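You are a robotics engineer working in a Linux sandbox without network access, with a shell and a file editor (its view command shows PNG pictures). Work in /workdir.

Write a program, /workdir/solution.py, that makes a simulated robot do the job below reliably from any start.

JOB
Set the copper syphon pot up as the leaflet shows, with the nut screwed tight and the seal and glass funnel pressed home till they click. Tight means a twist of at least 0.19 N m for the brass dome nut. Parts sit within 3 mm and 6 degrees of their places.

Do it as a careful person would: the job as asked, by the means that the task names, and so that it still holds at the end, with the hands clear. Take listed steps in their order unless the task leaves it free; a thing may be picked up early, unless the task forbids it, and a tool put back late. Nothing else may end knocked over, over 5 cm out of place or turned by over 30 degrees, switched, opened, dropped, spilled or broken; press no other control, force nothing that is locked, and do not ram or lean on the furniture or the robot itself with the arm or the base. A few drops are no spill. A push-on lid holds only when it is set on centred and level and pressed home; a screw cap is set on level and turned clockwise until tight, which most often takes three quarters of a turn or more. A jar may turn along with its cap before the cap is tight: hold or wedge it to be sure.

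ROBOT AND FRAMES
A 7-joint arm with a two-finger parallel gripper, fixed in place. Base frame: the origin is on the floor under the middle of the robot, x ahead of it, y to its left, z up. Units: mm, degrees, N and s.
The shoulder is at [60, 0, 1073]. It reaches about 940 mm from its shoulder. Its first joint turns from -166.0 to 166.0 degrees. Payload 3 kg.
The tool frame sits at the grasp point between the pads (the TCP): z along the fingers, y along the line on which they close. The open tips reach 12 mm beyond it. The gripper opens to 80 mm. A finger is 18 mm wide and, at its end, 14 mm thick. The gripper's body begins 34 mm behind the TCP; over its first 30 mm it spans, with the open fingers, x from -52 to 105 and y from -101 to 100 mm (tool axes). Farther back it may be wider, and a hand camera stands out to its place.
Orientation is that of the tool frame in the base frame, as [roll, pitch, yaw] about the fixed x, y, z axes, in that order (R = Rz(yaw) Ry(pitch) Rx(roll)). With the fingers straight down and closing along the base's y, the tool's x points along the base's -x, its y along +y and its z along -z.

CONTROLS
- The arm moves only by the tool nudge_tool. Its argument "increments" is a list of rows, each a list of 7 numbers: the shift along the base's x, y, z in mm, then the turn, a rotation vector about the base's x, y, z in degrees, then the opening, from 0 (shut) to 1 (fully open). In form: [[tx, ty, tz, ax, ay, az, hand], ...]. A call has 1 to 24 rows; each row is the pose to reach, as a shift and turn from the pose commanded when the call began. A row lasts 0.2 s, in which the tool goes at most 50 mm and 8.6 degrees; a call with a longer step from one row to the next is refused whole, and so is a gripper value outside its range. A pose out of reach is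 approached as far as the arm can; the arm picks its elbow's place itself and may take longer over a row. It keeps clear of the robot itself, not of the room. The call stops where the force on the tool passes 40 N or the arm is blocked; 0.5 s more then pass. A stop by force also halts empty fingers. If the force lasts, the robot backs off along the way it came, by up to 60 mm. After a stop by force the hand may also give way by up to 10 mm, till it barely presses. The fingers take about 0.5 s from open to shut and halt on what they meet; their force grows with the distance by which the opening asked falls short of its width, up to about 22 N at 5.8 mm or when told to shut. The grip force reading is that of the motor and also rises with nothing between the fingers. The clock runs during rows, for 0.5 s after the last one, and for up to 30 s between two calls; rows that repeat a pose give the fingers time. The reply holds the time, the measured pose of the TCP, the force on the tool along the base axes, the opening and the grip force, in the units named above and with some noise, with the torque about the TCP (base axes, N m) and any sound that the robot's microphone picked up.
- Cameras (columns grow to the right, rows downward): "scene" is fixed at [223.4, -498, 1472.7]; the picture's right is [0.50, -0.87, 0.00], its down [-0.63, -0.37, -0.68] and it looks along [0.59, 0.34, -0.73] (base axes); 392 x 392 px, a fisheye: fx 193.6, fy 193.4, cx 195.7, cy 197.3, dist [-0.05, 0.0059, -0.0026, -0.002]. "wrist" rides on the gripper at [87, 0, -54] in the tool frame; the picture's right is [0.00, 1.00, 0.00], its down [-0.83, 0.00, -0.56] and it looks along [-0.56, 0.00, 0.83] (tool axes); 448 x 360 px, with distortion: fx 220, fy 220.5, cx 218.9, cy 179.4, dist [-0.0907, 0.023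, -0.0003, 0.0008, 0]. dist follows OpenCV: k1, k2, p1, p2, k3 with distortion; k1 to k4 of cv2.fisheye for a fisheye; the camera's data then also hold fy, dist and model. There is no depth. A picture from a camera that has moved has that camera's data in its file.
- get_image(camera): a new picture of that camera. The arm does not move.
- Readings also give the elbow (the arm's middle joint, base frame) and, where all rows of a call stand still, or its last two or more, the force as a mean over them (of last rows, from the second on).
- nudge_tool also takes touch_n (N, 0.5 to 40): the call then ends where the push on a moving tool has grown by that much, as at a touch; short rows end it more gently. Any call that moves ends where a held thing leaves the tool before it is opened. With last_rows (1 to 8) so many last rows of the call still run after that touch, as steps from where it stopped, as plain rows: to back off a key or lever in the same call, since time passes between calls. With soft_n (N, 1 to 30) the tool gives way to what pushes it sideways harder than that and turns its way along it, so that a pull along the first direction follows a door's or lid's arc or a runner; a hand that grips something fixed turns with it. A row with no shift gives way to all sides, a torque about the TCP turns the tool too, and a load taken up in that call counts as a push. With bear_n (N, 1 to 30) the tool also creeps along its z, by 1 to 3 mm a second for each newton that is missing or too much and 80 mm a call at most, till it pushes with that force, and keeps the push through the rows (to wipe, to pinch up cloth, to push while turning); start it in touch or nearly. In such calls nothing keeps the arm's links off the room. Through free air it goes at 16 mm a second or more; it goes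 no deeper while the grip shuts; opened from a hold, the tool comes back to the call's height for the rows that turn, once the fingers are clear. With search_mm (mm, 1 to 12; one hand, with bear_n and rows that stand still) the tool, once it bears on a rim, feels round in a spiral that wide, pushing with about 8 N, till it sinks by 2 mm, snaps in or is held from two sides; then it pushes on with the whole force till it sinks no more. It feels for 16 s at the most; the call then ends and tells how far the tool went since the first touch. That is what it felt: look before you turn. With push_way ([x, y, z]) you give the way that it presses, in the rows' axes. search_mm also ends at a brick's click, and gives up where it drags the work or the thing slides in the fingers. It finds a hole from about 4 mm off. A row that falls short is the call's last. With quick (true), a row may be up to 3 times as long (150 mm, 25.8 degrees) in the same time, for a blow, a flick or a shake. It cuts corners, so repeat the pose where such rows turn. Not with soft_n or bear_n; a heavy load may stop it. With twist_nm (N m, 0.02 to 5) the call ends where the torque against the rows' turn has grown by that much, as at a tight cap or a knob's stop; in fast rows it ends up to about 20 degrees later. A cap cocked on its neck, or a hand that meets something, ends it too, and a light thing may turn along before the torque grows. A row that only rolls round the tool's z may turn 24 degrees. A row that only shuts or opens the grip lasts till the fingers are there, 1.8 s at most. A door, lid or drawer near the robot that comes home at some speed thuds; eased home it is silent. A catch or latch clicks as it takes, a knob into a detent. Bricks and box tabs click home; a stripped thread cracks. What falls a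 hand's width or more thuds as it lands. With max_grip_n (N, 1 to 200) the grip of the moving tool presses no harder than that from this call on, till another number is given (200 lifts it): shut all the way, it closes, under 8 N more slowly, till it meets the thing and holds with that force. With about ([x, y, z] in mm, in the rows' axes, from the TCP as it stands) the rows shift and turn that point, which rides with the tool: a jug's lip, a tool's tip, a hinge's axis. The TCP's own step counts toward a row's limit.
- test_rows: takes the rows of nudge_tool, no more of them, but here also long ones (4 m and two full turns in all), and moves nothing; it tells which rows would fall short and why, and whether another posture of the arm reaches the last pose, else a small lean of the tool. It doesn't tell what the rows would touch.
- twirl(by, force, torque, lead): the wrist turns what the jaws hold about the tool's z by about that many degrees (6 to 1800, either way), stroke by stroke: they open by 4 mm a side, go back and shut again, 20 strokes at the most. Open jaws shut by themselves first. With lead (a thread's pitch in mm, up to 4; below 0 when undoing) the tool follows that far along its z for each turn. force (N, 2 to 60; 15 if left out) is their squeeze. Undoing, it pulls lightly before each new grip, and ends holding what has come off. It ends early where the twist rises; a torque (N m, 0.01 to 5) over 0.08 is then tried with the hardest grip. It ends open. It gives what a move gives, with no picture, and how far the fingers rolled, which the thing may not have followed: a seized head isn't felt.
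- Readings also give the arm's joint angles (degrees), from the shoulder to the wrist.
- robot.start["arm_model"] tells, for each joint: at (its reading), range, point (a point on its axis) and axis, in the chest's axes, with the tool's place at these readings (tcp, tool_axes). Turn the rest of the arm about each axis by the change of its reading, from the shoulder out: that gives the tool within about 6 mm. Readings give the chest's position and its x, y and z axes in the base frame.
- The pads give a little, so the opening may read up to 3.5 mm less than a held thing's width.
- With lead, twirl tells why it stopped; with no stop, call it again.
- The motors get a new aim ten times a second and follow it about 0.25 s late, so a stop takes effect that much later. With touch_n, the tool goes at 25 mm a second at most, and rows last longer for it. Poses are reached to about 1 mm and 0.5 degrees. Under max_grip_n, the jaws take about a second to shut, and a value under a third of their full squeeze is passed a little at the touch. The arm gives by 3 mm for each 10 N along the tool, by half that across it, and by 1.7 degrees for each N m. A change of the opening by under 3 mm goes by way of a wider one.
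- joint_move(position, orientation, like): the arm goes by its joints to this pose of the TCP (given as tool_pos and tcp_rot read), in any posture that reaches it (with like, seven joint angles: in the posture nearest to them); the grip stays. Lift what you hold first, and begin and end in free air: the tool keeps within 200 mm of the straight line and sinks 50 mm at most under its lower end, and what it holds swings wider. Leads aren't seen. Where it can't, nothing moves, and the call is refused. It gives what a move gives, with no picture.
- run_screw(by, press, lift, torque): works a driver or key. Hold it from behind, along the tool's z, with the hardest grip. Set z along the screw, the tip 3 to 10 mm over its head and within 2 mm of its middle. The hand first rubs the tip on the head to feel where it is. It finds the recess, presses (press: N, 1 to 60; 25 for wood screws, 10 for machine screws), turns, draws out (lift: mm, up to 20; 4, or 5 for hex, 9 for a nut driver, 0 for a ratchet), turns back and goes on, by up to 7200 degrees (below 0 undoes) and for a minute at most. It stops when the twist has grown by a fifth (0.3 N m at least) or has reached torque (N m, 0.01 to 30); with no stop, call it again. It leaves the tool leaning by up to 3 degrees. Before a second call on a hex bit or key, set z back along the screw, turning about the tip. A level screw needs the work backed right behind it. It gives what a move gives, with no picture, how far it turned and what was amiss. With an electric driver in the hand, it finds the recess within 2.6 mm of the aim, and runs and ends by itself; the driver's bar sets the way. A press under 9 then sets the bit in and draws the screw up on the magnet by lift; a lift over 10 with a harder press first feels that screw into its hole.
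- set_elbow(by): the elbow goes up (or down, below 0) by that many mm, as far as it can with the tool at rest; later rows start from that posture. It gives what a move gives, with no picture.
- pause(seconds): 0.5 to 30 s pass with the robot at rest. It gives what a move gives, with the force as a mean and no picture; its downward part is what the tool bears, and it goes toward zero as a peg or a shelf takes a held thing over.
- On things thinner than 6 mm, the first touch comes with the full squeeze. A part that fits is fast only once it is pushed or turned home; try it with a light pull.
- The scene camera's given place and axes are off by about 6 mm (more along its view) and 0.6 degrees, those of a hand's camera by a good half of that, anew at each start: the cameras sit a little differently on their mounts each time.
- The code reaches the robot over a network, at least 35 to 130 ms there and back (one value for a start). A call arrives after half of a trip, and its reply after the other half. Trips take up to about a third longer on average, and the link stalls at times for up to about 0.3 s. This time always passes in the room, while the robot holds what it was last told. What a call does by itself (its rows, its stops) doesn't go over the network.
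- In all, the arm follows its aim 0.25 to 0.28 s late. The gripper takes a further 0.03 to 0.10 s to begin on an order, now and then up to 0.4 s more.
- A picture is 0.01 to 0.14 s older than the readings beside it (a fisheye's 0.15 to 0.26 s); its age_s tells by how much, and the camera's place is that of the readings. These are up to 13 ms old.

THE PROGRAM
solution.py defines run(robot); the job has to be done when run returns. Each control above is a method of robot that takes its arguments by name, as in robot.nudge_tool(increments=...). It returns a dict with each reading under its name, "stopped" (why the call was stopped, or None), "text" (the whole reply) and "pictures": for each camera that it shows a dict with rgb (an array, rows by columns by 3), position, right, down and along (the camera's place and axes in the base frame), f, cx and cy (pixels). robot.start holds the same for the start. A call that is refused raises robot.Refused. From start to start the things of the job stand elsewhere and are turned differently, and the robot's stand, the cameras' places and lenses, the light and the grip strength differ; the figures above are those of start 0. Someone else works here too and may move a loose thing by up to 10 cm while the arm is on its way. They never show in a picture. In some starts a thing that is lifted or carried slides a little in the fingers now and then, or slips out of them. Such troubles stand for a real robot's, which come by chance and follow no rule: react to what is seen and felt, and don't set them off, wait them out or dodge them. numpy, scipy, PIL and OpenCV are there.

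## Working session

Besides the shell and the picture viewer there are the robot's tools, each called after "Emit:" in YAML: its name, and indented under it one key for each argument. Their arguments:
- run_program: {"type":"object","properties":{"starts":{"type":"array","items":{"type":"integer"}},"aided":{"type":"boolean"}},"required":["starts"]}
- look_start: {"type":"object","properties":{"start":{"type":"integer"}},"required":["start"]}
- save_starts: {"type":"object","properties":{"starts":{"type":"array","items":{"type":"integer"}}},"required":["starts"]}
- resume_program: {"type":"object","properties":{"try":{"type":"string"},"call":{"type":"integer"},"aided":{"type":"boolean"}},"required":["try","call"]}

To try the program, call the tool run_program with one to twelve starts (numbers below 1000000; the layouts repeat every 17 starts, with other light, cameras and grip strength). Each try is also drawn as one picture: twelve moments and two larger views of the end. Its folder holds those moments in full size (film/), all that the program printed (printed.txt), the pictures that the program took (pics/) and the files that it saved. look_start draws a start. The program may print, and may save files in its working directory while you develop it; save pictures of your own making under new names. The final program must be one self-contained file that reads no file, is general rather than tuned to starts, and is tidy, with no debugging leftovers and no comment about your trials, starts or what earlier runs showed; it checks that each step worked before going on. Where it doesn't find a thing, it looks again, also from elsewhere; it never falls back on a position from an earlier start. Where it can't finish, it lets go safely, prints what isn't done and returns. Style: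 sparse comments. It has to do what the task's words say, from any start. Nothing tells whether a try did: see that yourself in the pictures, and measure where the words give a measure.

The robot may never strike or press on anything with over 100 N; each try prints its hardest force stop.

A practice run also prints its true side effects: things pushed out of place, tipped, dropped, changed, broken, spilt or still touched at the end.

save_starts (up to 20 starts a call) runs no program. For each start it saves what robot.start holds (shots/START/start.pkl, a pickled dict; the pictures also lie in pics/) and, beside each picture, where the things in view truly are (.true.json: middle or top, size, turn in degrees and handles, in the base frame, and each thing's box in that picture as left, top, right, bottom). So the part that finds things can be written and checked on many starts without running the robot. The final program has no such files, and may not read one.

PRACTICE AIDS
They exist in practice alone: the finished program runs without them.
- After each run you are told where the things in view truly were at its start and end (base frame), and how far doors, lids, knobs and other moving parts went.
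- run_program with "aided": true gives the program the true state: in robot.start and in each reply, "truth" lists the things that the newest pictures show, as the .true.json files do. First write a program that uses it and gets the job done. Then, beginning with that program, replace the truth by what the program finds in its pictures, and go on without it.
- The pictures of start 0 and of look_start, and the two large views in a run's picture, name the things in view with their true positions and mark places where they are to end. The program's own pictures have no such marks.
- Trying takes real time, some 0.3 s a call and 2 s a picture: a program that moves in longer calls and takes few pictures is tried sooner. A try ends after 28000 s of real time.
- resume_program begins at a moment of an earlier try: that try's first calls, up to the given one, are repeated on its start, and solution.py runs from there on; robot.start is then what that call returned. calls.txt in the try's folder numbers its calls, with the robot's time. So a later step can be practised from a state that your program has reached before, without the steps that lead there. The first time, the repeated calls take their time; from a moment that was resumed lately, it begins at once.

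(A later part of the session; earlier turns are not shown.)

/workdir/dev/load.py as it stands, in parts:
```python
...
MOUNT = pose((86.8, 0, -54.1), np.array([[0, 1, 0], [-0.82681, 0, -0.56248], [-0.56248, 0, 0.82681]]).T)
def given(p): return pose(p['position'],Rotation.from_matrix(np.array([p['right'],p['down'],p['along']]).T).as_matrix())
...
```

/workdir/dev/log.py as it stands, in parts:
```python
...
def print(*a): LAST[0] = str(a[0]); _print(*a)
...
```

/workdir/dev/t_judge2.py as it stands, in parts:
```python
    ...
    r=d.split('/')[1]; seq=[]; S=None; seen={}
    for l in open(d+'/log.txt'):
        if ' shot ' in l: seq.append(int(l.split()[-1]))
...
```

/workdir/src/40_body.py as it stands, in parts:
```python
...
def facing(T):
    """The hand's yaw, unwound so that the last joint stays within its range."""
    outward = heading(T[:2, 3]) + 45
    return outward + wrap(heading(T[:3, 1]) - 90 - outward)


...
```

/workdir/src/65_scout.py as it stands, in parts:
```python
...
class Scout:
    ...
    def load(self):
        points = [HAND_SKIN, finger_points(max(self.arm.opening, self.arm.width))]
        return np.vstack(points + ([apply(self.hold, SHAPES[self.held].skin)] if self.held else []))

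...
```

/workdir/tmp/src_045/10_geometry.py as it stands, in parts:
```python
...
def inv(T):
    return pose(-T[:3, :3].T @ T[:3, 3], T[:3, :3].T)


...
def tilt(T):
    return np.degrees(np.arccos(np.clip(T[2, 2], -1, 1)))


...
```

Emit:
run_program:
  starts: [1000,1001,1002,1003,1004,1005,1006,1007,1008,1009,1010,1011]

```text
start 1000: the program ran to its end; ended at 1032 s after 439 calls; force stops 0; side effects: none; picture: runs/046_start1000/film.png
truly, at the start (base frame, mm): copper spirit burner middle [648.0, 410.0, 769.0], turned -43.0 degrees; white wick holder middle [364.0, 660.0, 775.0], turned -46.0 degrees; steel snuffer middle [475.0, 426.0, 761.0], turned -60.0 degrees; steel windscreen middle [642.0, 259.0, 777.0], turned -67.0 degrees; copper fork arm middle [332.0, 534.0, 754.0], turned -57.0 degrees; collared glass globe middle [431.0, 623.0, 818.0], turned -46.0 degrees; white cloth filter middle [314.0, 720.0, 803.0], turned -46.0 degrees; copper syphon lid middle [768.0, 354.0, 764.0], turned -27.0 degrees; round handled stirrer middle [434.0, 689.0, 823.0], turned -46.0 degrees; brass dome nut middle [430.0, 390.0, 761.0], turned -80.0 degrees; red rubber seal middle [494.0, 349.0, 760.0], turned -47.0 degrees; small glass funnel middle [385.0, 717.0, 877.0], turned -46.0 degrees
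truly, at the end (base frame, mm): copper spirit burner middle [548.0, 482.0, 782.0], turned 128.0 degrees; steel windscreen middle [549.0, 482.0, 814.0], turned -4.0 degrees; copper fork arm middle [524.0, 504.0, 944.0], turned -47.0 degrees; collared glass globe middle [546.0, 480.0, 905.0], turned -89.0 degrees; white cloth filter middle [365.0, 650.0, 774.0], turned -49.0 degrees; copper syphon lid middle [768.0, 354.0, 764.0], turned -27.0 degrees; round handled stirrer middle [434.0, 689.0, 823.0], turned -46.0 degrees; brass dome nut middle [494.0, 535.0, 960.0], turned -100.0 degrees; red rubber seal middle [546.0, 480.0, 960.0], turned -34.0 degrees; small glass funnel middle [546.0, 480.0, 977.0], turned -59.0 degrees; beech drying board middle [398.0, 674.0, 810.0], turned -46.0 degrees; walnut syphon stand middle [535.0, 494.0, 854.0], turned -45.0 degrees
filter: it slipped out of the fingers
filter: it is not found
filter: it is not found
filter: it is not found
filter: it is not found
filter: it is not found
Stopped: the filter would not go in its place. Not done: filter, lid, stirrer.

start 1001: the program ran to its end; ended at 1054 s after 475 calls; force stops 0; side effects: none; picture: runs/046_start1001/film.png
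truly, at the start (base frame, mm): copper spirit burner middle [638.0, 388.0, 769.0], turned -46.0 degrees; white wick holder middle [368.0, 719.0, 775.0], turned -30.0 degrees; steel snuffer middle [472.0, 361.0, 761.0], turned -77.0 degrees; steel windscreen middle [687.0, 272.0, 777.0], turned -16.0 degrees; copper fork arm middle [323.0, 590.0, 754.0], turned -42.0 degrees; collared glass globe middle [443.0, 700.0, 818.0], turned -30.0 degrees; white cloth filter middle [304.0, 763.0, 803.0], turned -30.0 degrees; copper syphon lid middle [757.0, 388.0, 764.0], turned -48.0 degrees; round handled stirrer middle [427.0, 765.0, 823.0], turned -30.0 degrees; brass dome nut middle [423.0, 445.0, 761.0], turned -82.0 degrees; red rubber seal middle [541.0, 315.0, 760.0], turned -55.0 degrees; small glass funnel middle [373.0, 778.0, 877.0], turned -30.0 degrees
truly, at the end (base frame, mm): steel windscreen middle [549.0, 480.0, 814.0], turned 47.0 degrees; copper fork arm middle [524.0, 504.0, 944.0], turned -47.0 degrees; collared glass globe middle [547.0, 480.0, 905.0], turned -69.0 degrees; white cloth filter middle [546.0, 480.0, 1025.0], turned -58.0 degrees; copper syphon lid middle [546.0, 480.0, 1089.0], turned -35.0 degrees; brass dome nut middle [494.0, 535.0, 960.0], turned 139.0 degrees; red rubber seal middle [547.0, 480.0, 960.0], turned -40.0 degrees; small glass funnel middle [547.0, 480.0, 977.0], turned -58.0 degrees; walnut syphon stand middle [535.0, 494.0, 854.0], turned -45.0 degrees
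globe: it met something on the way in
lid: no clear way
The syphon pot is set up.

start 1002: the program ran to its end; ended at 904 s after 381 calls; force stops 0; side effects: none; picture: runs/046_start1002/film.png
truly, at the start (base frame, mm): copper spirit burner middle [630.0, 381.0, 769.0], turned -46.0 degrees; white wick holder middle [320.0, 704.0, 775.0], turned -51.0 degrees; steel snuffer middle [441.0, 414.0, 761.0], turned -56.0 degrees; steel windscreen middle [687.0, 279.0, 777.0], turned -26.0 degrees; copper fork arm middle [314.0, 561.0, 754.0], turned -61.0 degrees; collared glass globe middle [384.0, 660.0, 818.0], turned -51.0 degrees; white cloth filter middle [276.0, 769.0, 803.0], turned -51.0 degrees; copper syphon lid middle [762.0, 377.0, 764.0], turned -39.0 degrees; round handled stirrer middle [393.0, 726.0, 823.0], turned -51.0 degrees; brass dome nut middle [394.0, 465.0, 761.0], turned -73.0 degrees; red rubber seal middle [533.0, 304.0, 760.0], turned -59.0 degrees; small glass funnel middle [346.0, 758.0, 877.0], turned -51.0 degrees
truly, at the end (base frame, mm): copper spirit burner middle [547.0, 481.0, 782.0], turned 29.0 degrees; steel windscreen middle [547.0, 482.0, 814.0], turned 37.0 degrees; copper fork arm middle [523.0, 503.0, 944.0], turned -47.0 degrees; collared glass globe middle [546.0, 480.0, 905.0], turned -71.0 degrees; white cloth filter middle [546.0, 480.0, 1025.0], turned -70.0 degrees; copper syphon lid middle [546.0, 480.0, 1089.0], turned -26.0 degrees; brass dome nut middle [494.0, 535.0, 960.0], turned -92.0 degrees; red rubber seal middle [546.0, 480.0, 960.0], turned -46.0 degrees; small glass funnel middle [546.0, 480.0, 977.0], turned -71.0 degrees; walnut syphon stand middle [534.0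, 494.0, 854.0], turned -45.0 degrees
The syphon pot is set up.

start 1003: the program ran to its end; ended at 845 s after 345 calls; force stops 0; side effects: none; picture: runs/046_start1003/film.png
truly, at the start (base frame, mm): copper spirit burner middle [637.0, 396.0, 769.0], turned -35.0 degrees; white wick holder middle [415.0, 712.0, 775.0], turned -25.0 degrees; steel snuffer middle [492.0, 338.0, 761.0], turned -68.0 degrees; steel windscreen middle [672.0, 263.0, 777.0], turned -36.0 degrees; copper fork arm middle [317.0, 611.0, 754.0], turned -32.0 degrees; collared glass globe middle [491.0, 700.0, 818.0], turned -25.0 degrees; white cloth filter middle [347.0, 751.0, 803.0], turned -25.0 degrees; copper syphon lid middle [757.0, 379.0, 764.0], turned -56.0 degrees; round handled stirrer middle [470.0, 763.0, 823.0], turned -25.0 degrees; brass dome nut middle [419.0, 578.0, 761.0], turned -54.0 degrees; red rubber seal middle [451.0, 400.0, 760.0], turned -37.0 degrees; small glass funnel middle [415.0, 772.0, 877.0], turned -25.0 degrees
truly, at the end (base frame, mm): copper spirit burner middle [548.0, 480.0, 782.0], turned 148.0 degrees; steel windscreen middle [549.0, 480.0, 814.0], turned 27.0 degrees; copper fork arm middle [524.0, 503.0, 944.0], turned -47.0 degrees; collared glass globe middle [467.0, 675.0, 826.0], turned -18.0 degrees; white cloth filter middle [347.0, 751.0, 803.0], turned -25.0 degrees; copper syphon lid middle [757.0, 379.0, 764.0], turned -56.0 degrees; round handled stirrer middle [470.0, 763.0, 823.0], turned -25.0 degrees; brass dome nut middle [494.0, 534.0, 960.0], turned -39.0 degrees; red rubber seal middle [451.0, 400.0, 760.0], turned -37.0 degrees; small glass funnel middle [414.0, 772.0, 877.0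], turned -25.0 degrees; walnut syphon stand middle [535.0, 493.0, 854.0], turned -45.0 degrees
globe: it slipped out of the fingers
globe: it is not found
globe: it is not found
globe: it is not found
globe: it is not found
globe: it is not found
Stopped: the globe would not go in its place. Not done: globe, seal, funnel, filter, lid, stirrer.

start 1004: the program ran to its end; ended at 1038 s after 425 calls; force stops 0; side effects: none; picture: runs/046_start1004/film.png
truly, at the start (base frame, mm): copper spirit burner middle [621.0, 379.0, 769.0], turned -47.0 degrees; white wick holder middle [367.0, 701.0, 775.0], turned -27.0 degrees; steel snuffer middle [462.0, 387.0, 761.0], turned -58.0 degrees; steel windscreen middle [675.0, 260.0, 777.0], turned -27.0 degrees; copper fork arm middle [306.0, 567.0, 754.0], turned -56.0 degrees; collared glass globe middle [443.0, 687.0, 818.0], turned -27.0 degrees; white cloth filter middle [300.0, 741.0, 803.0], turned -27.0 degrees; copper syphon lid middle [688.0, 444.0, 764.0], turned -44.0 degrees; round handled stirrer middle [423.0, 751.0, 823.0], turned -27.0 degrees; brass dome nut middle [424.0, 418.0, 761.0], turned -27.0 degrees; red rubber seal middle [504.0, 346.0, 760.0], turned -7.0 degrees; small glass funnel middle [368.0, 761.0, 877.0], turned -27.0 degrees; walnut syphon stand middle [535.0, 493.0, 854.0], turned -45.0 degrees
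truly, at the end (base frame, mm): copper spirit burner middle [548.0, 481.0, 782.0], turned 13.0 degrees; steel windscreen middle [548.0, 481.0, 814.0], turned 36.0 degrees; copper fork arm middle [523.0, 503.0, 944.0], turned -47.0 degrees; collared glass globe middle [547.0, 479.0, 905.0], turned -69.0 degrees; white cloth filter middle [547.0, 479.0, 1025.0], turned -55.0 degrees; copper syphon lid middle [547.0, 480.0, 1089.0], turned -88.0 degrees; brass dome nut middle [494.0, 535.0, 960.0], turned -45.0 degrees; red rubber seal middle [547.0, 479.0, 960.0], turned -5.0 degrees; small glass funnel middle [547.0, 479.0, 977.0], turned -47.0 degrees; walnut syphon stand middle [535.0, 494.0, 854.0], turned -45.0 degrees
The syphon pot is set up.

start 1005: the program ran to its end; ended at 910 s after 402 calls; force stops 0; side effects: none; picture: runs/046_start1005/film.png
truly, at the start (base frame, mm): copper spirit burner middle [621.0, 385.0, 769.0], turned -47.0 degrees; white wick holder middle [360.0, 691.0, 775.0], turned -28.0 degrees; steel snuffer middle [508.0, 354.0, 761.0], turned -40.0 degrees; steel windscreen middle [648.0, 289.0, 777.0], turned -8.0 degrees; copper fork arm middle [334.0, 552.0, 754.0], turned -34.0 degrees; collared glass globe middle [436.0, 676.0, 818.0], turned -28.0 degrees; white cloth filter middle [294.0, 733.0, 803.0], turned -28.0 degrees; copper syphon lid middle [692.0, 439.0, 764.0], turned -54.0 degrees; brass dome nut middle [407.0, 473.0, 761.0], turned -68.0 degrees; red rubber seal middle [567.0, 338.0, 760.0], turned -50.0 degrees; small glass funnel middle [363.0, 751.0, 877.0], turned -28.0 degrees
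truly, at the end (base frame, mm): steel windscreen middle [547.0, 478.0, 814.0], turned 53.0 degrees; copper fork arm middle [524.0, 503.0, 944.0], turned -48.0 degrees; collared glass globe middle [546.0, 479.0, 905.0], turned -74.0 degrees; white cloth filter middle [545.0, 479.0, 1025.0], turned -51.0 degrees; copper syphon lid middle [546.0, 479.0, 1089.0], turned -103.0 degrees; brass dome nut middle [496.0, 535.0, 960.0], turned -107.0 degrees; red rubber seal middle [546.0, 479.0, 960.0], turned -63.0 degrees; small glass funnel middle [546.0, 479.0, 977.0], turned -48.0 degrees; walnut syphon stand middle [535.0, 493.0, 854.0], turned -47.0 degrees
The syphon pot is set up.

start 1006: the program ran to its end; ended at 1353 s after 566 calls; force stops 0; side effects: none; picture: runs/046_start1006/film.png
truly, at the start (base frame, mm): copper spirit burner middle [643.0, 399.0, 769.0], turned -59.0 degrees; white wick holder middle [361.0, 715.0, 775.0], turned -32.0 degrees; steel snuffer middle [453.0, 361.0, 761.0], turned -23.0 degrees; steel windscreen middle [628.0, 264.0, 777.0], turned -45.0 degrees; copper fork arm middle [362.0, 567.0, 754.0], turned -34.0 degrees; collared glass globe middle [435.0, 694.0, 818.0], turned -32.0 degrees; white cloth filter middle [298.0, 761.0, 803.0], turned -32.0 degrees; copper syphon lid middle [765.0, 347.0, 764.0], turned -41.0 degrees; round handled stirrer middle [422.0, 759.0, 823.0], turned -32.0 degrees; brass dome nut middle [453.0, 429.0, 761.0], turned -74.0 degrees; red rubber seal middle [516.0, 313.0, 760.0], turned -29.0 degrees; small glass funnel middle [368.0, 774.0, 877.0], turned -32.0 degrees; walnut syphon stand middle [535.0, 493.0, 854.0], turned -45.0 degrees
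truly, at the end (base frame, mm): copper spirit burner middle [546.0, 479.0, 782.0], turned 122.0 degrees; steel snuffer middle [546.0, 479.0, 822.0], turned -165.0 degrees; steel windscreen middle [546.0, 480.0, 814.0], turned 16.0 degrees; copper fork arm middle [523.0, 503.0, 944.0], turned -49.0 degrees; collared glass globe middle [546.0, 477.0, 905.0], turned -67.0 degrees; white cloth filter middle [546.0, 477.0, 1025.0], turned -60.0 degrees; copper syphon lid middle [545.0, 477.0, 1089.0], turned -30.0 degrees; round handled stirrer middle [447.0, 691.0, 779.0], turned -6.0 degrees; brass dome nut middle [495.0, 535.0, 960.0], turned -12.0 degrees; red rubber seal middle [546.0, 477.0, 960.0], turned -17.0 degrees; small glass funnel middle [546.0, 477.0, 977.0], turned -60.0 degrees
snuffer: it slipped out of the fingers
stirrer: it slipped out of the fingers
stirrer: it is not found
stirrer: it is not found
stirrer: it is not found
stirrer: it is not found
stirrer: it is not found
Stopped: the stirrer would not go in its place. Not done: stirrer.

start 1007: the program ran to its end; ended at 1090 s after 537 calls; force stops 0; side effects: none; picture: runs/046_start1007/film.png
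truly, at the start (base frame, mm): copper spirit burner middle [623.0, 389.0, 769.0], turned -45.0 degrees; steel windscreen middle [632.0, 269.0, 777.0], turned -53.0 degrees; copper fork arm middle [338.0, 560.0, 754.0], turned -49.0 degrees; collared glass globe middle [475.0, 696.0, 818.0], turned -15.0 degrees; copper syphon lid middle [765.0, 356.0, 764.0], turned -55.0 degrees; round handled stirrer middle [443.0, 754.0, 823.0], turned -15.0 degrees; brass dome nut middle [454.0, 404.0, 761.0], turned -42.0 degrees; red rubber seal middle [515.0, 357.0, 760.0], turned -29.0 degrees; small glass funnel middle [386.0, 753.0, 877.0], turned -15.0 degrees
truly, at the end (base frame, mm): copper spirit burner middle [546.0, 481.0, 782.0], turned 134.0 degrees; steel windscreen middle [546.0, 482.0, 814.0], turned 7.0 degrees; copper fork arm middle [524.0, 506.0, 944.0], turned -51.0 degrees; collared glass globe middle [545.0, 481.0, 905.0], turned -87.0 degrees; white cloth filter middle [545.0, 481.0, 1025.0], turned -40.0 degrees; copper syphon lid middle [545.0, 481.0, 1089.0], turned -35.0 degrees; round handled stirrer middle [606.0, 467.0, 838.0], turned 130.0 degrees; brass dome nut middle [496.0, 539.0, 960.0], turned -56.0 degrees; red rubber seal middle [545.0, 481.0, 960.0], turned -19.0 degrees; small glass funnel middle [545.0, 481.0, 977.0], turned -39.0 degrees; walnut syphon stand middle [534.0, 495.0, 854.0], turned -50.0 degrees
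truly, parts that move: dial turns from 0 (shut) to 355 (open) degrees: 0 at the start, 0 to 0 on the way, 0 at the end
The syphon pot is set up.

start 1008: the program ran to its end; ended at 899 s after 406 calls; force stops 0; side effects: none; picture: runs/046_start1008/film.png
truly, at the start (base frame, mm): copper spirit burner middle [642.0, 405.0, 769.0], turned -43.0 degrees; white wick holder middle [374.0, 712.0, 775.0], turned -24.0 degrees; steel snuffer middle [518.0, 357.0, 761.0], turned -22.0 degrees; steel windscreen middle [654.0, 280.0, 777.0], turned -60.0 degrees; copper fork arm middle [300.0, 578.0, 754.0], turned -67.0 degrees; collared glass globe middle [450.0, 703.0, 818.0], turned -24.0 degrees; white cloth filter middle [305.0, 749.0, 803.0], turned -24.0 degrees; copper syphon lid middle [780.0, 361.0, 764.0], turned -26.0 degrees; round handled stirrer middle [428.0, 765.0, 823.0], turned -24.0 degrees; brass dome nut middle [403.0, 438.0, 761.0], turned -62.0 degrees; red rubber seal middle [472.0, 397.0, 760.0], turned -57.0 degrees; small glass funnel middle [372.0, 772.0, 877.0], turned -24.0 degrees
truly, at the end (base frame, mm): copper spirit burner middle [548.0, 480.0, 782.0], turned 140.0 degrees; steel windscreen middle [549.0, 480.0, 814.0], turned 3.0 degrees; copper fork arm middle [524.0, 504.0, 944.0], turned -47.0 degrees; collared glass globe middle [547.0, 480.0, 905.0], turned -65.0 degrees; white cloth filter middle [547.0, 480.0, 1025.0], turned -39.0 degrees; copper syphon lid middle [548.0, 479.0, 1089.0], turned -16.0 degrees; brass dome nut middle [494.0, 535.0, 960.0], turned -12.0 degrees; red rubber seal middle [547.0, 480.0, 960.0], turned -56.0 degrees; small glass funnel middle [547.0, 480.0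, 977.0], turned -47.0 degrees; walnut syphon stand middle [535.0, 494.0, 854.0], turned -45.0 degrees
truly, parts that move: dial turns from 0 (shut) to 355 (open) degrees: 0 at the start, 0 to 0 on the way, 0 at the end
The syphon pot is set up.

start 1009: the program ran to its end; ended at 1197 s after 477 calls; force stops 0; side effects: none; picture: runs/046_start1009/film.png
truly, at the start (base frame, mm): copper spirit burner middle [646.0, 405.0, 769.0], turned -23.0 degrees; white wick holder middle [342.0, 703.0, 775.0], turned -47.0 degrees; steel snuffer middle [477.0, 387.0, 761.0], turned -12.0 degrees; steel windscreen middle [734.0, 279.0, 777.0], turned -54.0 degrees; copper fork arm middle [340.0, 538.0, 754.0], turned -24.0 degrees; collared glass globe middle [409.0, 664.0, 818.0], turned -47.0 degrees; white cloth filter middle [294.0, 765.0, 803.0], turned -47.0 degrees; copper syphon lid middle [772.0, 365.0, 764.0], turned -42.0 degrees; round handled stirrer middle [413.0, 731.0, 823.0], turned -47.0 degrees; brass dome nut middle [423.0, 421.0, 761.0], turned -56.0 degrees; red rubber seal middle [578.0, 317.0, 760.0], turned -60.0 degrees; small glass funnel middle [364.0, 759.0, 877.0], turned -47.0 degrees
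truly, at the end (base frame, mm): copper spirit burner middle [547.0, 479.0, 782.0], turned 39.0 degrees; white wick holder middle [547.0, 480.0, 806.0], turned -34.0 degrees; steel snuffer middle [547.0, 480.0, 822.0], turned 39.0 degrees; steel windscreen middle [547.0, 478.0, 814.0], turned 8.0 degrees; copper fork arm middle [524.0, 503.0, 944.0], turned -48.0 degrees; collared glass globe middle [546.0, 478.0, 905.0], turned -72.0 degrees; white cloth filter middle [547.0, 478.0, 1025.0], turned -72.0 degrees; copper syphon lid middle [736.0, 407.0, 764.0], turned -43.0 degrees; round handled stirrer middle [413.0, 731.0, 823.0], turned -47.0 degrees; brass dome nut middle [495.0, 534.0, 960.0], turned -87.0 degrees; red rubber seal middle [546.0, 478.0, 960.0], turned -60.0 degrees; small glass funnel middle [546.0, 478.0, 977.0], turned -72.0 degrees; walnut syphon stand middle [535.0, 492.0, 854.0], turned -46.0 degrees
lid: no clear way
lid: no clear way
lid: no clear way
lid: no clear way
lid: no clear way
lid: no clear way
Stopped: the lid would not go in its place. Not done: lid, stirrer.

start 1010: the program ran to its end; ended at 908 s after 426 calls; force stops 0; side effects: none; picture: runs/046_start1010/film.png
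truly, at the start (base frame, mm): copper spirit burner middle [646.0, 394.0, 769.0], turned -43.0 degrees; white wick holder middle [343.0, 713.0, 775.0], turned -38.0 degrees; steel snuffer middle [441.0, 369.0, 761.0], turned -9.0 degrees; steel windscreen middle [658.0, 264.0, 777.0], turned -52.0 degrees; copper fork arm middle [332.0, 564.0, 754.0], turned -42.0 degrees; collared glass globe middle [415.0, 685.0, 818.0], turned -38.0 degrees; white cloth filter middle [286.0, 766.0, 803.0], turned -38.0 degrees; copper syphon lid middle [782.0, 378.0, 764.0], turned -41.0 degrees; round handled stirrer middle [409.0, 751.0, 823.0], turned -38.0 degrees; brass dome nut middle [389.0, 468.0, 761.0], turned -17.0 degrees; red rubber seal middle [592.0, 340.0, 760.0], turned -49.0 degrees; small glass funnel middle [356.0, 772.0, 877.0], turned -38.0 degrees; beech drying board middle [375.0, 731.0, 810.0], turned -38.0 degrees; walnut syphon stand middle [535.0, 493.0, 854.0], turned -45.0 degrees
truly, at the end (base frame, mm): copper spirit burner middle [547.0, 481.0, 782.0], turned 44.0 degrees; steel snuffer middle [546.0, 482.0, 822.0], turned 43.0 degrees; steel windscreen middle [547.0, 481.0, 814.0], turned 11.0 degrees; copper fork arm middle [523.0, 503.0, 944.0], turned -46.0 degrees; collared glass globe middle [546.0, 480.0, 905.0], turned -66.0 degrees; white cloth filter middle [546.0, 480.0, 1025.0], turned -66.0 degrees; copper syphon lid middle [547.0, 480.0, 1089.0], turned -33.0 degrees; round handled stirrer middle [608.0, 470.0, 838.0], turned -39.0 degrees; brass dome nut middle [494.0, 534.0, 960.0], turned -39.0 degrees; red rubber seal middle [546.0, 480.0, 960.0], turned -60.0 degrees; small glass funnel middle [546.0, 480.0, 977.0],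 turned -58.0 degrees; walnut syphon stand middle [535.0, 493.0, 854.0], turned -45.0 degrees
stirrer: it does not sit in its place
The syphon pot is set up.

start 1011: the program ran to its end; ended at 1103 s after 501 calls; force stops 0; side effects: none; picture: runs/046_start1011/film.png
truly, at the start (base frame, mm): copper spirit burner middle [636.0, 381.0, 769.0], turned -43.0 degrees; white wick holder middle [406.0, 698.0, 775.0], turned -36.0 degrees; steel snuffer middle [430.0, 434.0, 761.0], turned -40.0 degrees; steel windscreen middle [690.0, 311.0, 777.0], turned -24.0 degrees; copper fork arm middle [351.0, 620.0, 754.0], turned -36.0 degrees; collared glass globe middle [479.0, 672.0, 818.0], turned -36.0 degrees; copper syphon lid middle [747.0, 387.0, 764.0], turned -45.0 degrees; round handled stirrer middle [470.0, 738.0, 823.0], turned -36.0 degrees; brass dome nut middle [410.0, 545.0, 761.0], turned -50.0 degrees; red rubber seal middle [483.0, 375.0, 760.0], turned -40.0 degrees; small glass funnel middle [417.0, 757.0, 877.0], turned -36.0 degrees
truly, at the end (base frame, mm): copper spirit burner middle [547.0, 481.0, 782.0], turned 126.0 degrees; steel snuffer middle [547.0, 480.0, 822.0], turned 0.0 degrees; steel windscreen middle [548.0, 481.0, 814.0], turned 38.0 degrees; copper fork arm middle [524.0, 503.0, 944.0], turned -48.0 degrees; collared glass globe middle [547.0, 478.0, 905.0], turned -120.0 degrees; white cloth filter middle [547.0, 478.0, 1025.0], turned -60.0 degrees; copper syphon lid middle [547.0, 478.0, 1089.0], turned -34.0 degrees; brass dome nut middle [496.0, 535.0, 960.0], turned -43.0 degrees; red rubber seal middle [547.0, 478.0, 960.0], turned -28.0 degrees; small glass funnel middle [547.0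, 478.0, 977.0], turned -61.0 degrees; walnut syphon stand middle [535.0, 493.0, 854.0], turned -47.0 degrees
burner: it slipped out of the fingers
burner: it slipped out of the fingers
lid: no clear way
The syphon pot is set up.
```

```bash
cd /workdir; ls runs/046_start1000 runs/046_start1000/pics | head -30; ls runs/046_start1000/pics | wc -l; grep -n -i "left the tool" runs/046_start10*/calls.txt | cut -c1-330
```

```text
runs/046_start1000:
calls.txt
film
film.png
pics
printed.txt
solution.py

runs/046_start1000/pics:
000_scene.json
000_scene.png
000_wrist.json
000_wrist.png
005_wrist.json
005_wrist.png
009_wrist.json
009_wrist.png
013_wrist.json
013_wrist.png
018_wrist.json
018_wrist.png
022_wrist.json
022_wrist.png
026_wrist.json
026_wrist.png
033_wrist.json
033_wrist.png
045_wrist.json
045_wrist.png
052_wrist.json
168
```

View /workdir/runs/046_start1000/film.png

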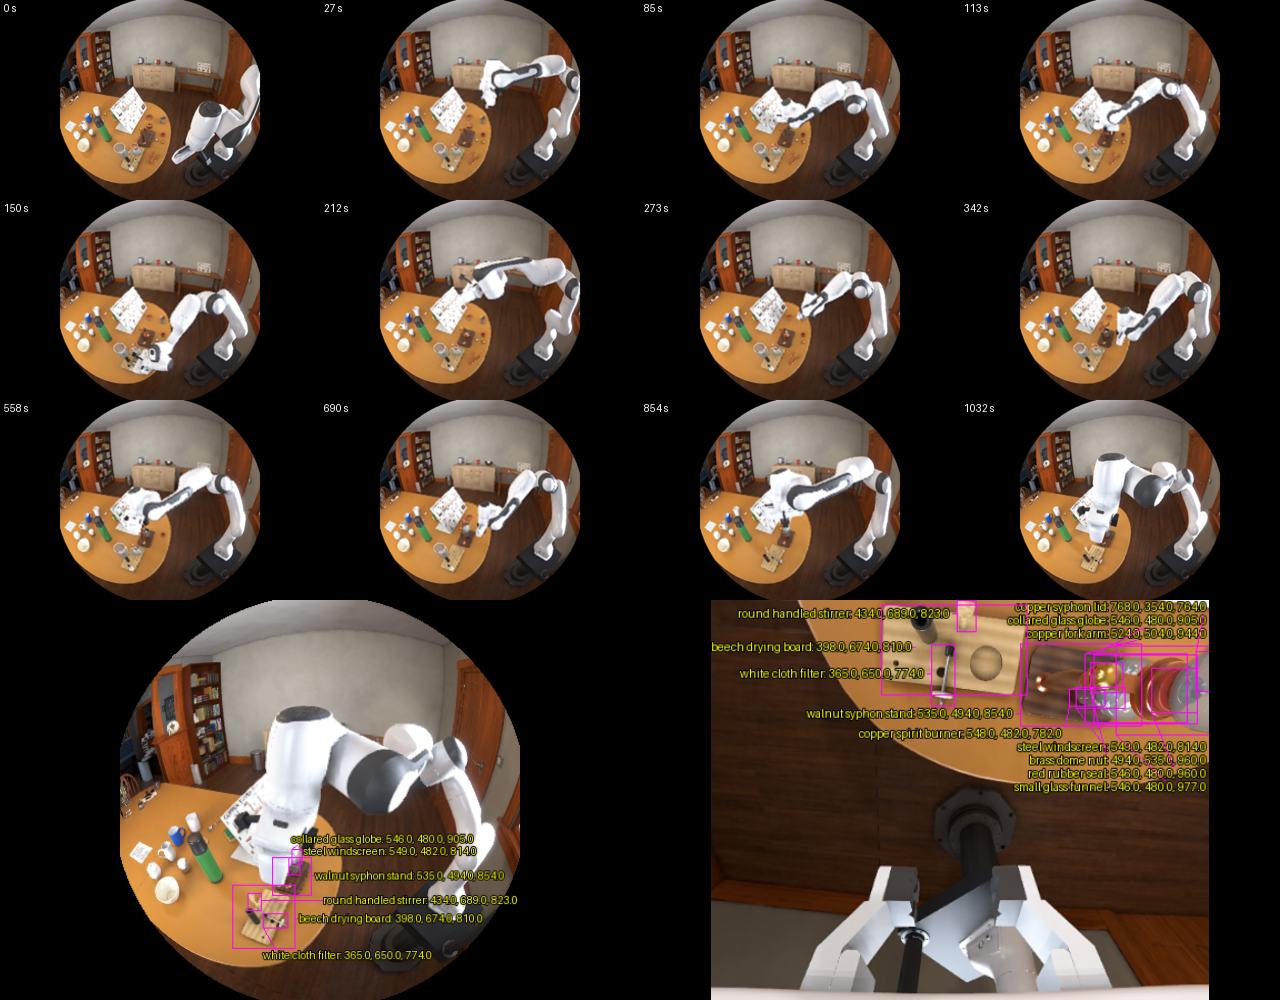

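View /workdir/runs/046_start1003/film.png

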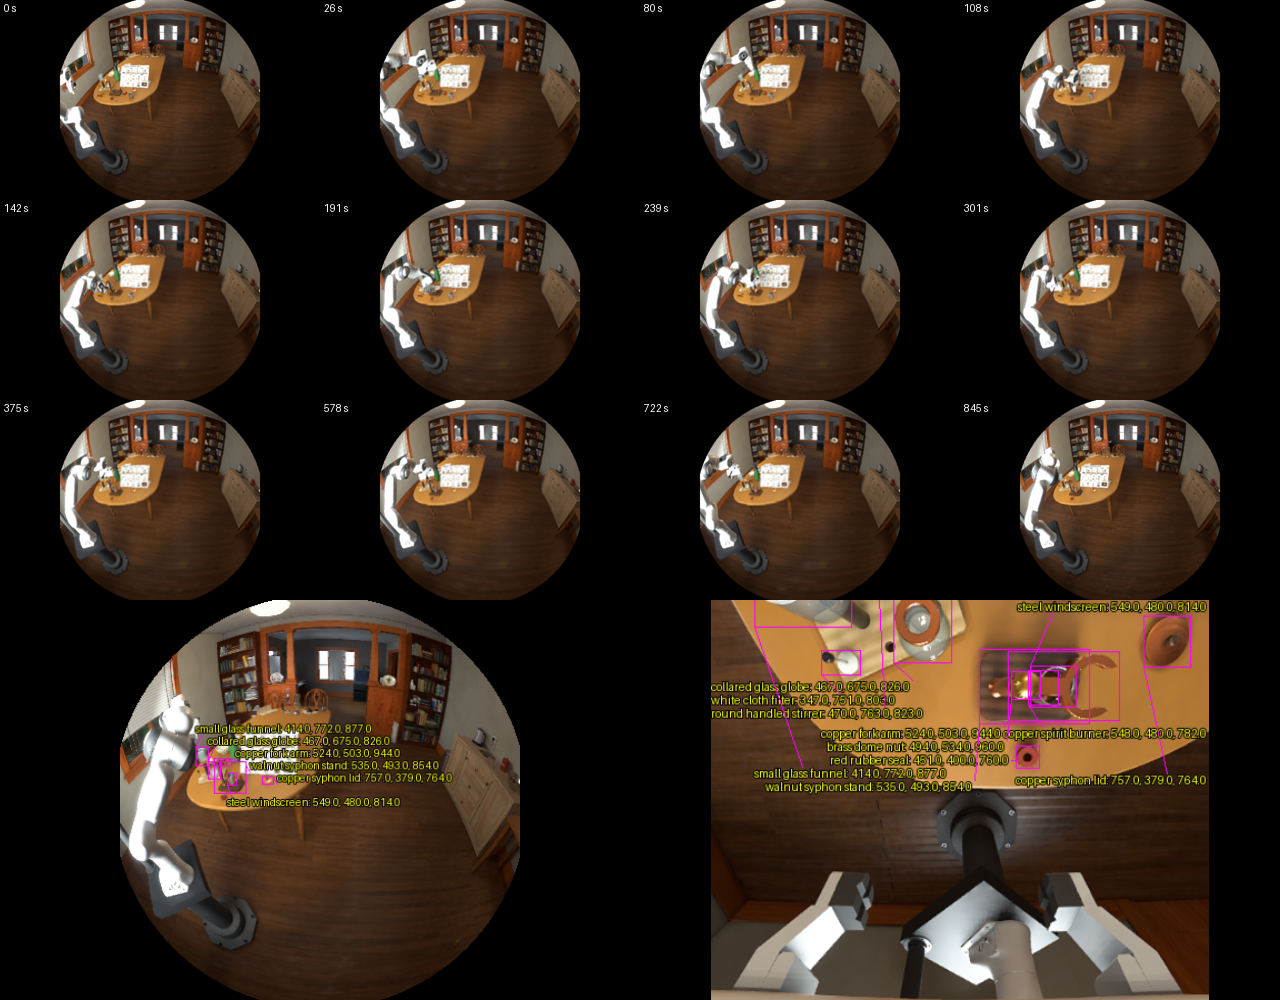

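View /workdir/runs/046_start1006/film.png

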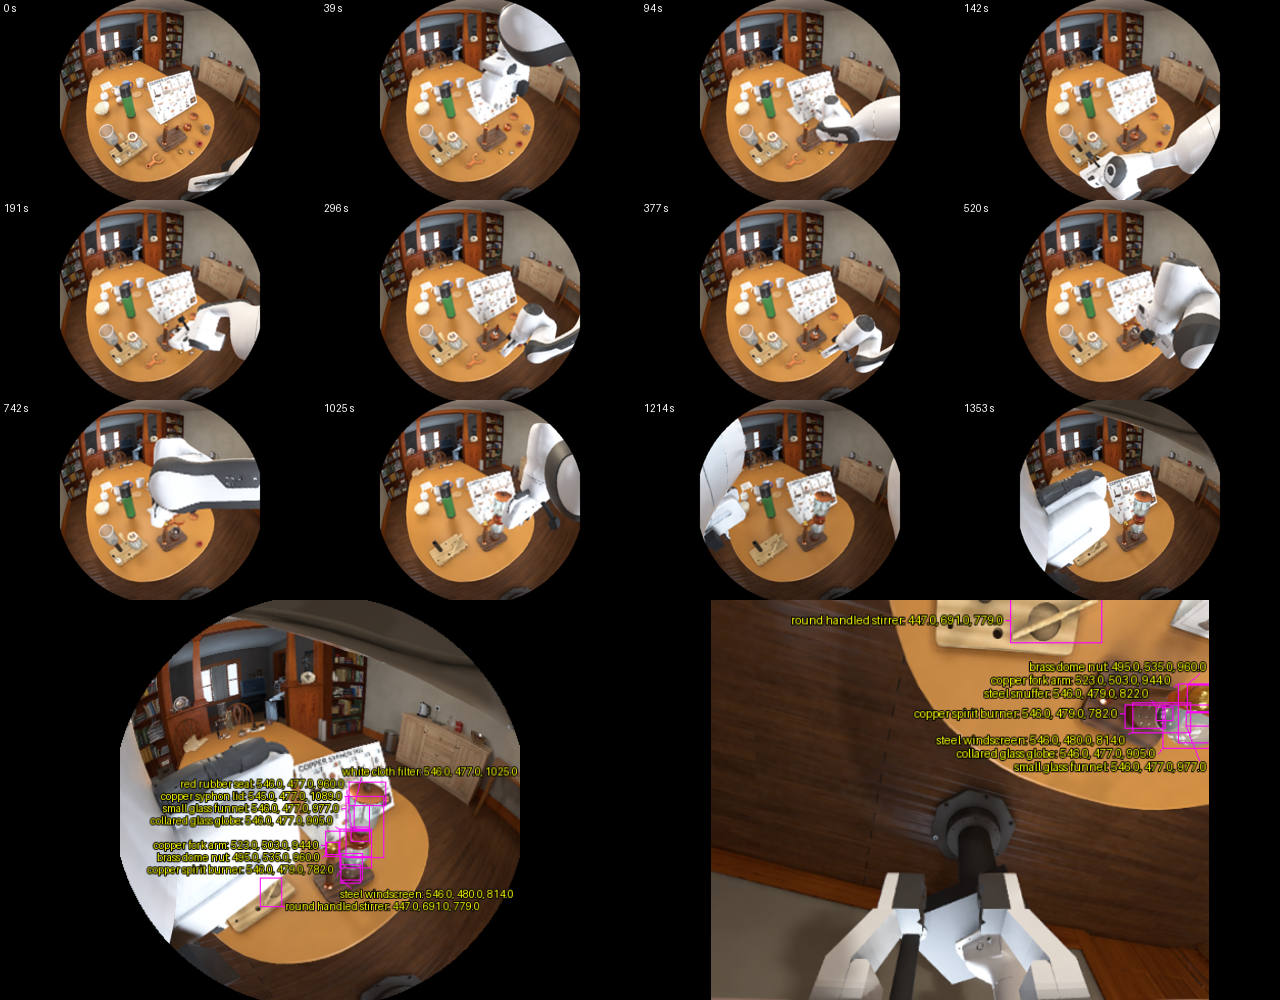

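```bash
cd /workdir && head -c 1500 runs/046_start1000/calls.txt; echo; grep -c . runs/046_start1000/calls.txt; grep -n -i -E "thud|left|slip" runs/046_start1000/calls.txt | head; cat dev/load.py dev/lay.py
```

```text
1 1.4 s nudge_tool
2 3.8 s nudge_tool
3 5.2 s pause
4 5.3 s get_image
5 16.0 s nudge_tool
6 17.4 s pause
7 17.5 s get_image
8 20.1 s nudge_tool
9 21.5 s pause
10 21.6 s get_image
11 26.7 s nudge_tool
12 28.3 s nudge_tool
13 29.7 s pause
14 29.8 s get_image
15 34.5 s nudge_tool
16 35.9 s pause
17 36.0 s get_image
18 38.9 s nudge_tool
19 40.3 s pause
20 40.4 s get_image
21 75.5 s nudge_tool
22 80.5 s nudge_tool
23 84.9 s nudge_tool
24 86.3 s pause
25 86.4 s get_image
26 87.5 s nudge_tool
27 88.6 s nudge_tool
28 89.6 s nudge_tool
29 90.6 s nudge_tool
30 93.5 s nudge_tool
31 94.5 s nudge_tool
32 95.5 s nudge_tool
33 96.9 s nudge_tool
34 98.3 s pause
35 98.4 s get_image
36 100.2 s nudge_tool
37 106.6 s nudge_tool
38 111.2 s nudge_tool
39 112.6 s pause
40 112.7 s get_image
41 114.8 s nudge_tool
42 115.8 s nudge_tool
43 116.9 s nudge_tool
44 117.9 s nudge_tool
45 120.4 s nudge_tool
46 121.8 s nudge_tool
47 123.6 s nudge_tool
48 125.0 s pause
49 125.2 s get_image
50 134.1 s nudge_tool
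51 136.3 s nudge_tool
52 137.7 s pause
53 137.8 s get_image
54 138.9 s nudge_tool
55 139.9 s nudge_tool
56 140.9 s nudge_tool
57 142.0 s nudge_tool
58 145.8 s nudge_tool
59 146.8 s nudge_tool
60 147.9 s nudge_tool
61 148.9 s nudge_tool
62 149.9 s nudge_tool
63 151.3 s nudge_tool
64 152.7 s pause
65 152.8 s get_image
66 156.0 s nudge_tool
67 164.5 s nudge_tool
68 167.2 s joint_move
69 169.2 s joint_move
70 171.8 s joint_move
71 174.5 s joint_move
72 177.1 s nudge_tool
73 178.5 s pause
74 178.6 s get_imag
439
import glob, pickle, sys, time
for _f in sorted(glob.glob('/workdir/src/[1-8]*.py')): exec(compile(open(_f).read(),_f,'exec'))
MOUNT = pose((86.8, 0, -54.1), np.array([[0, 1, 0], [-0.82681, 0, -0.56248], [-0.56248, 0, 0.82681]]).T)
def given(p): return pose(p['position'],Rotation.from_matrix(np.array([p['right'],p['down'],p['along']]).T).as_matrix())
def views_of(S,mount=MOUNT):
    """old shots (no pause): tool from the camera's place, with the constant bias taken out"""
    G=[given(x['pic'])@inv(MOUNT) for x in S]; d=np.median([x['p']-g[:3,3] for x,g in zip(S,G)],0); w=np.median([rotvec(x['R']@g[:3,:3].T) for x,g in zip(S,G)],0)
    V=[View(x['pic'],pose(g[:3,3]+d,turn(*w)@g[:3,:3]),x.get('width') or 80,mount) for x,g in zip(S,G)]
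    for v,x in zip(V,S): v.name,v.truth,v.fresh=x.get('name'),x.get('truth'),x.get('fresh')
    return V
def run_views(run,mount=MOUNT): return views_of(pickle.load(open(glob.glob(f'/workdir/runs/{run}*/shots.pkl')[0],'rb')),mount)
def overlay(view,shape,T,others=(),size=420,label=''):
    P,n=view.outline(shape,T,others); k=view.sees(P); uv=view.project(P)
    if k.sum()<3: k[:]=True
    if len(uv)==0: uv=view.project(apply(T,shape.skin)); k=np.ones(len(uv),bool)
    lo,hi=uv[k].min(0),uv[k].max(0); c=(lo+hi)/2; h=max((hi-lo).max()/2+8,20); sc=size/(2*h)
    M=np.array([[-sc,0,size/2+sc*c[0]],[0,-sc,size/2+sc*c[1]]])
    im=cv2.warpAffine(view.rgb,M,(size,size),flags=cv2.INTER_CUBIC)
    for p,ok in zip(uv@M[:,:2].T+M[:,2],k): cv2.circle(im,tuple((np.clip(p,-999,9999)*16).round().astype(int).tolist()),16,(0,255,255) if ok else (255,0,255),-1,cv2.LINE_AA,4)
    cv2.putText(im,label,(3,14),0,.45,(0,0,0),3);cv2.putText(im,label,(3,14),0,.45,(255,255,0),1)
    return im
def sheet(ims,cols=4,f='/workdir/tmp/s.png'):
    ims=list(ims)
    while len(ims)%cols: ims.append(np.zeros_like(ims[0]))
    cv2.imwrite(f,np.vstack([np.hstack(ims[i:i+cols]) for i in range(0,len(ims),cols)])[...,::-1])
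KEY={'holder':'wick holder','arm':'fork arm'}
def true_pose(t):
    n=t['name'].split()[-1]; n=KEY.get(n,n)
    if n not in SHAPES: return n,None
    R=turn(z=t['yaw']); return n,pose(np.array(t['centre'])-R@SHAPES[n].middle,R)
def true_poses(ts):
    d={n:T for n,T in map(true_pose,ts) if T is not None}
    for t in ts:
        n,T=true_pose(t)
        if T is not None and t['tilt']<1: d[n][2,3]=t['foot_top_z'][0]
    return d
def survey(s, mount=None):
    f=sorted(glob.glob(f'/workdir/runs/02[01]_start{s}/shots.pkl'))[0]; S=pickle.load(open(f,'rb'))
    if mount is None: mount=pickle.load(open('/workdir/tmp/cal.pkl','rb'))[s]
    return views_of(S,mount),S[-1]['truth']
def six(C): return np.r_[C[:3,3],rotvec(C[:3,:3])]
np.set_printoptions(suppress=True,linewidth=170,precision=2)
def shots(run):
    S=pickle.load(open(glob.glob(f'/workdir/runs/{run}/shots.pkl')[0],'rb'))
    for x in S:
        x['tool']=pose(x['p'],x['R'])
        if np.ndim(x['pic']['rgb'])<3: x['pic']['rgb']=cv2.imdecode(x['pic']['rgb'],1)
    return S
def view_of(x,mount=None): return View(x['pic'],x['tool'],x['width'],x['mount'] if mount is None else mount)
def truth_of(x,n):
    t=x['truth'].get(n)
    if t is None or t['name'] not in x['fresh']: return None
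    T=pose(np.array(t['centre'])-turn(z=t['yaw'])@SHAPES[n].middle,turn(z=t['yaw']))
    if n=='stand': T[2,3]=750
    return T
exec(open('/workdir/dev/load.py').read())
import json
def layout(s):
    t={x['name']:x for c in('wrist','scene') for x in json.load(open(f'/workdir/shots/{s}/pics/000_{c}.true.json'))['things']}
    W=true_poses(t.values()); g=W['globe']; R=g[:3,:3]
    W['board']=pose(g[:3,3]-R@np.array(ON_BOARD['globe']),R)
    for k,v in ON_BOARD.items(): W[k]=W['board']@pose(v)
    W['stand']=pose((535,493,750),turn(z=-45)); return W
class Fake:
    def __init__(s,n): s.start=pickle.load(open(f'/workdir/shots/{n}/start.pkl','rb'))
ch=Chain(Fake(0).start)
def job_at(run,shot=None,call=None):
    S=shots(run); x=S[shot]; C=pickle.load(open(f'/workdir/runs/{run}/calls.pkl','rb')); s=int(run.split('start')[1])
    j=Job(Fake(s%17)); j.places.update(x['places']); j.held,j.hold=x['held'],x['hold']; j.bench.table=j.places['stand'][2,3]; j.arm.mount=x['mount']
    r=[c[3] for c in C[:call or x['call']] if 'tool_pos' in c[3]][-1]; j.arm.note(r); j.arm.opening=0 if j.held else j.arm.width
    return j
def why(j,stops):
    b,load,A,q=j.bench,j.load(),j.arm.tool,j.arm.joints
    print('from',A[:3,3].round(),round(facing(A)),q.round(),'to',[T[:3,3].round() for T in stops],round(facing(stops[0])),'gaps',round(b.gap(apply(A,load)),1),round(b.gap(apply(stops[0],load)),1))
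    t=time.time(); d=b.route(A,q,stops,load); print(' direct',d is not None)
    if d is None:
        way,high=b.change_posture(A,q,stops,load); print(' up',way[-1][:3,3].round(),'swing to',high.round(),j.arm.chain.forward(high)[0][:3,3].round(),f'{time.time()-t:.0f}s')
```

```bash
cd /workdir && grep -h -B0 "left the tool" runs/*/log.txt | wc -l; for f in runs/*/log.txt; do awk -v f=$f '/ == /{cur=$3" "$4" "$5} /left the tool/{print f, cur, $0}' $f; done | sed -E 's/nudge_tool//; s/stopped in row/row/; s/: the held thing left the tool; the commanded pose is//; s/runs\///; s/\/log.txt//' | cut -c1-170
```

```text
49
023_start7 fork arm pick [230]     {} [315.4, 578.3, 809.3] F [-1.0, 0.4, 1.1] w 0.00 row 6   
023_start9 windscreen place t [161]     {} [697.0, 260.4, 836.7] F [0.1, 0.1, -0.2] w 0.00 row 1   
023_start9 fork arm place [236]     {'touch_n': 3} [508.0, 519.3, 980.4] F [-0.5, 1.0, 0.2] w 0.00 row 3   
027_start20 fork arm pick [169]     {} [343.3, 579.6, 807.6] F [0.1, -0.3, 0.0] w 0.00 row 6   
027_start20 fork arm place [186]     {} [319.9, 529.4, 974.5] F [-1.1, 0.8, -0.2] w 0.10 row 9  thud 
034_start35 nut place t [180]     {} [424.5, 418.9, 810.3] F [-0.6, -0.3, -0.1] w 0.00 row 1   
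034_start43 fork arm place [156]     {} [385.3, 503.9, 917.7] F [1.8, 1.3, 0.7] w 0.00 row 9   
034_start45 burner place t [39]     {} [586.5, 428.3, 863.3] F [-0.2, 0.3, 0.0] w 0.00 row 22  
035_start48 nut pick t [151]     {} [431.4, 391.4, 808.9] F [0.6, 0.9, -0.4] w 0.00 row 2   
037_start59 nut place t [231]     {} [494.4, 530.3, 963.3] F [-2.8, -3.1, 0.2] w 0.00 row 2   
037_start60 burner pick t [35]     {} [636.9, 380.8, 813.8] F [-1.0, -0.1, -0.7] w 0.20 row 6   
038_start71 fork arm pick [157]     {} [343.6, 580.2, 807.9] F [0.0, -0.3, -0.1] w 0.00 row 6   
039_start73 burner place t [37]     {} [548.8, 480.8, 814.9] F [0.1, -0.8, 0.2] w 0.00 row 22  
039_start80 fork arm pick [158]     {} [299.1, 599.8, 808.0] F [-0.1, 0.1, -0.6] w 0.10 row 6   
039_start85 snuffer place t [100]     {} [504.6, 430.6, 855.4] F [0.0, 0.0, 0.0] w 0.30 row 11  
041_start101 globe place t [237]     {} [301.2, 494.1, 1014.7] F [0.7, 0.8, -0.6] w 0.00 row 10 crash 
042_start101 lid place t [360]     {} [714.1, 352.8, 1137.1] F [-0.6, -0.8, 1.7] w 0.10 row 14 thud 
042_start101 lid place t [396]     {} [705.3, 349.7, 985.0] F [-1.1, -0.7, 2.7] w 0.00 row 9   
042_start89 windscreen place t [114]     {} [565.6, 438.8, 927.8] F [0.1, 1.3, 1.0] w 0.10 row 11  
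042_start91 globe pick t [253]     {} [408.8, 665.3, 934.5] F [0.6, 0.2, -0.8] w 0.10 row 8   
043_start59 fork arm pick [36]     {} [332.7, 633.3, 807.6] F [-0.6, 0.3, -0.8] w 0.00 row 6   
043_start9 nut pick t [57]     {} [474.3, 423.0, 810.3] F [0.2, 0.2, -0.3] w 0.30 row 6   
045_start105 nut place t [172]     {} [376.8, 377.7, 952.8] F [-2.4, -1.8, 1.4] w 0.10 row 12 thud 
045_start113 globe pick t [268]     {} [441.5, 674.6, 934.0] F [0.8, 1.0, 0.5] w 0.20 row 8   
045_start113 funnel pick t [360]     {} [364.2, 746.1, 1036.2] F [-0.6, -0.8, 1.9] w 0.00 row 10  
```

```bash
cd /workdir && ls runs/046_start1009/pics | grep json | tail -22 | tr '\n' ' '; cat runs/046_start1009/pics/$(ls runs/046_start1009/pics | grep json | tail -1); echo; python3 - <<'E'
exec(open('dev/load.py').read())
import json
for f in sorted(glob.glob('runs/046_start1009/pics/*wrist.json'))[-28:]:
    p=json.load(open(f)); T=given(p)@inv(MOUNT); print(f[-14:-11],T[:3,3].round(),round(facing(T)),round(180-tilt(T)))
E
tail -110 runs/046_start1009/calls.txt | awk '{printf "%s:%s:%s ", $1,$2,substr($4,1,5)}'
```

```text
407_wrist.json 410_wrist.json 422_wrist.json 425_wrist.json 428_wrist.json 431_wrist.json 443_wrist.json 446_wrist.json 449_wrist.json 452_wrist.json 464_wrist.json 467_wrist.json 470_wrist.json 473_wrist.json 485_wrist.json 488_wrist.json 491_wrist.json 494_wrist.json 506_wrist.json 509_wrist.json 512_wrist.json 515_wrist.json {"position": [565.7, 500.8, 1134.4], "right": [0.515, 0.8572, 0.0014], "down": [0.7072, -0.4257, 0.5645], "along": [0.4844, -0.2898, -0.8254], "f": 220.0, "cx": 218.9, "cy": 179.4, "fy": 220.5, "dist": [-0.0907, 0.023, -0.0003, 0.0008, 0], "model": "radial", "age_s": 0.042}
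374 [288. 754. 906.] 61 12
382 [294. 765. 852.] 61 12
388 [ 547.  478. 1200.] 36 13
393 [ 548.  478. 1089.] 36 12
401 [ 537.  472. 1127.] 36 12
404 [762. 361. 831.] 27 12
407 [ 654.  307. 1082.] 25 0
410 [ 679.  421. 1080.] -34 0
422 [ 439.  405. 1081.] 43 0
425 [ 430.  517. 1078.] -17 0
428 [ 621.  343. 1080.] 29 0
431 [ 640.  459. 1080.] -31 0
443 [ 438.  402. 1081.] 43 0
446 [ 430.  519. 1078.] -17 0
449 [ 622.  344. 1080.] 29 0
452 [ 643.  457. 1079.] -31 0
464 [ 439.  404. 1079.] 43 0
467 [ 430.  517. 1080.] -17 0
470 [ 621.  344. 1079.] 29 0
473 [ 639.  457. 1081.] -31 0
485 [ 439.  404. 1079.] 43 0
488 [ 429.  517. 1080.] -17 0
491 [ 624.  343. 1081.] 29 0
494 [ 639.  457. 1080.] -31 0
506 [ 438.  403. 1078.] 43 0
509 [ 431.  518. 1081.] -17 0
512 [ 623.  345. 1079.] 29 0
515 [ 640.  456. 1081.] -31 0
368:831.5:get_i 369:844.8:nudge 370:846.3:joint 371:847.8:joint 372:857.0:nudge 373:858.2:joint 374:866.3:nudge 375:867.6:joint 376:868.8:nudge 377:871.0:nudge 378:872.4:pause 379:872.5:get_i 380:875.8:nudge 381:877.2:pause 382:877.3:get_i 383:881.8:nudge 384:883.2:pause 385:883.4:get_i 386:887.3:nudge 387:888.7:pause 388:888.9:get_i 389:904.6:nudge 390:906.1:joint 391:907.5:joint 392:916.8:nudge 393:918.2:joint 394:927.8:nudge 395:929.1:joint 396:930.4:nudge 397:932.5:nudge 398:934.0:pause 399:934.1:get_i 400:937.7:nudge 401:939.1:pause 402:939.2:get_i 403:943.6:nudge 404:945.0:pause 405:945.2:get_i 406:949.1:nudge 407:950.6:pause 408:950.7:get_i 409:966.8:nudge 410:968.3:joint 411:969.7:joint 412:979.5:nudge 413:980.7:joint 414:991.2:nudge 415:992.4:joint 416:993.6:nudge 417:995.8:nudge 418:997.2:pause 419:997.4:get_i 420:1000.8:nudge 421:1002.2:pause 422:1002.4:get_i 423:1006.8:nudge 424:1008.2:pause 425:1008.3:get_i 426:1012.2:nudge 427:1013.6:pause 428:1013.8:get_i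 429:1029.9:nudge 430:1031.3:joint 431:1032.8:joint 432:1043.9:nudge 433:1045.2:joint 434:1056.2:nudge 435:1057.6:joint 436:1058.8:nudge 437:1061.0:nudge 438:1062.5:pause 439:1062.6:get_i 440:1065.8:nudge 441:1067.2:pause 442:1067.4:get_i 443:1072.0:nudge 444:1073.5:pause 445:1073.6:get_i 446:1077.1:nudge 447:1078.5:pause 448:1078.6:get_i 449:1095.9:nudge 450:1097.4:joint 451:1098.9:joint 452:1110.7:nudge 453:1111.9:joint 454:1123.8:nudge 455:1125.0:joint 456:1126.2:nudge 457:1128.4:nudge 458:1129.9:pause 459:1130.0:get_i 460:1133.4:nudge 461:1134.9:pause 462:1135.0:get_i 463:1139.6:nudge 464:1141.1:pause 465:1141.2:get_i 466:1145.1:nudge 467:1146.5:pause 468:1146.7:get_i 469:1168.5:nudge 470:1170.0:joint 471:1171.4:joint 472:1181.8:nudge 473:1183.1:joint 474:1193.8:nudge 475:1195.1:joint 476:1196.3:nudge 477:1197.3:nudge 
```

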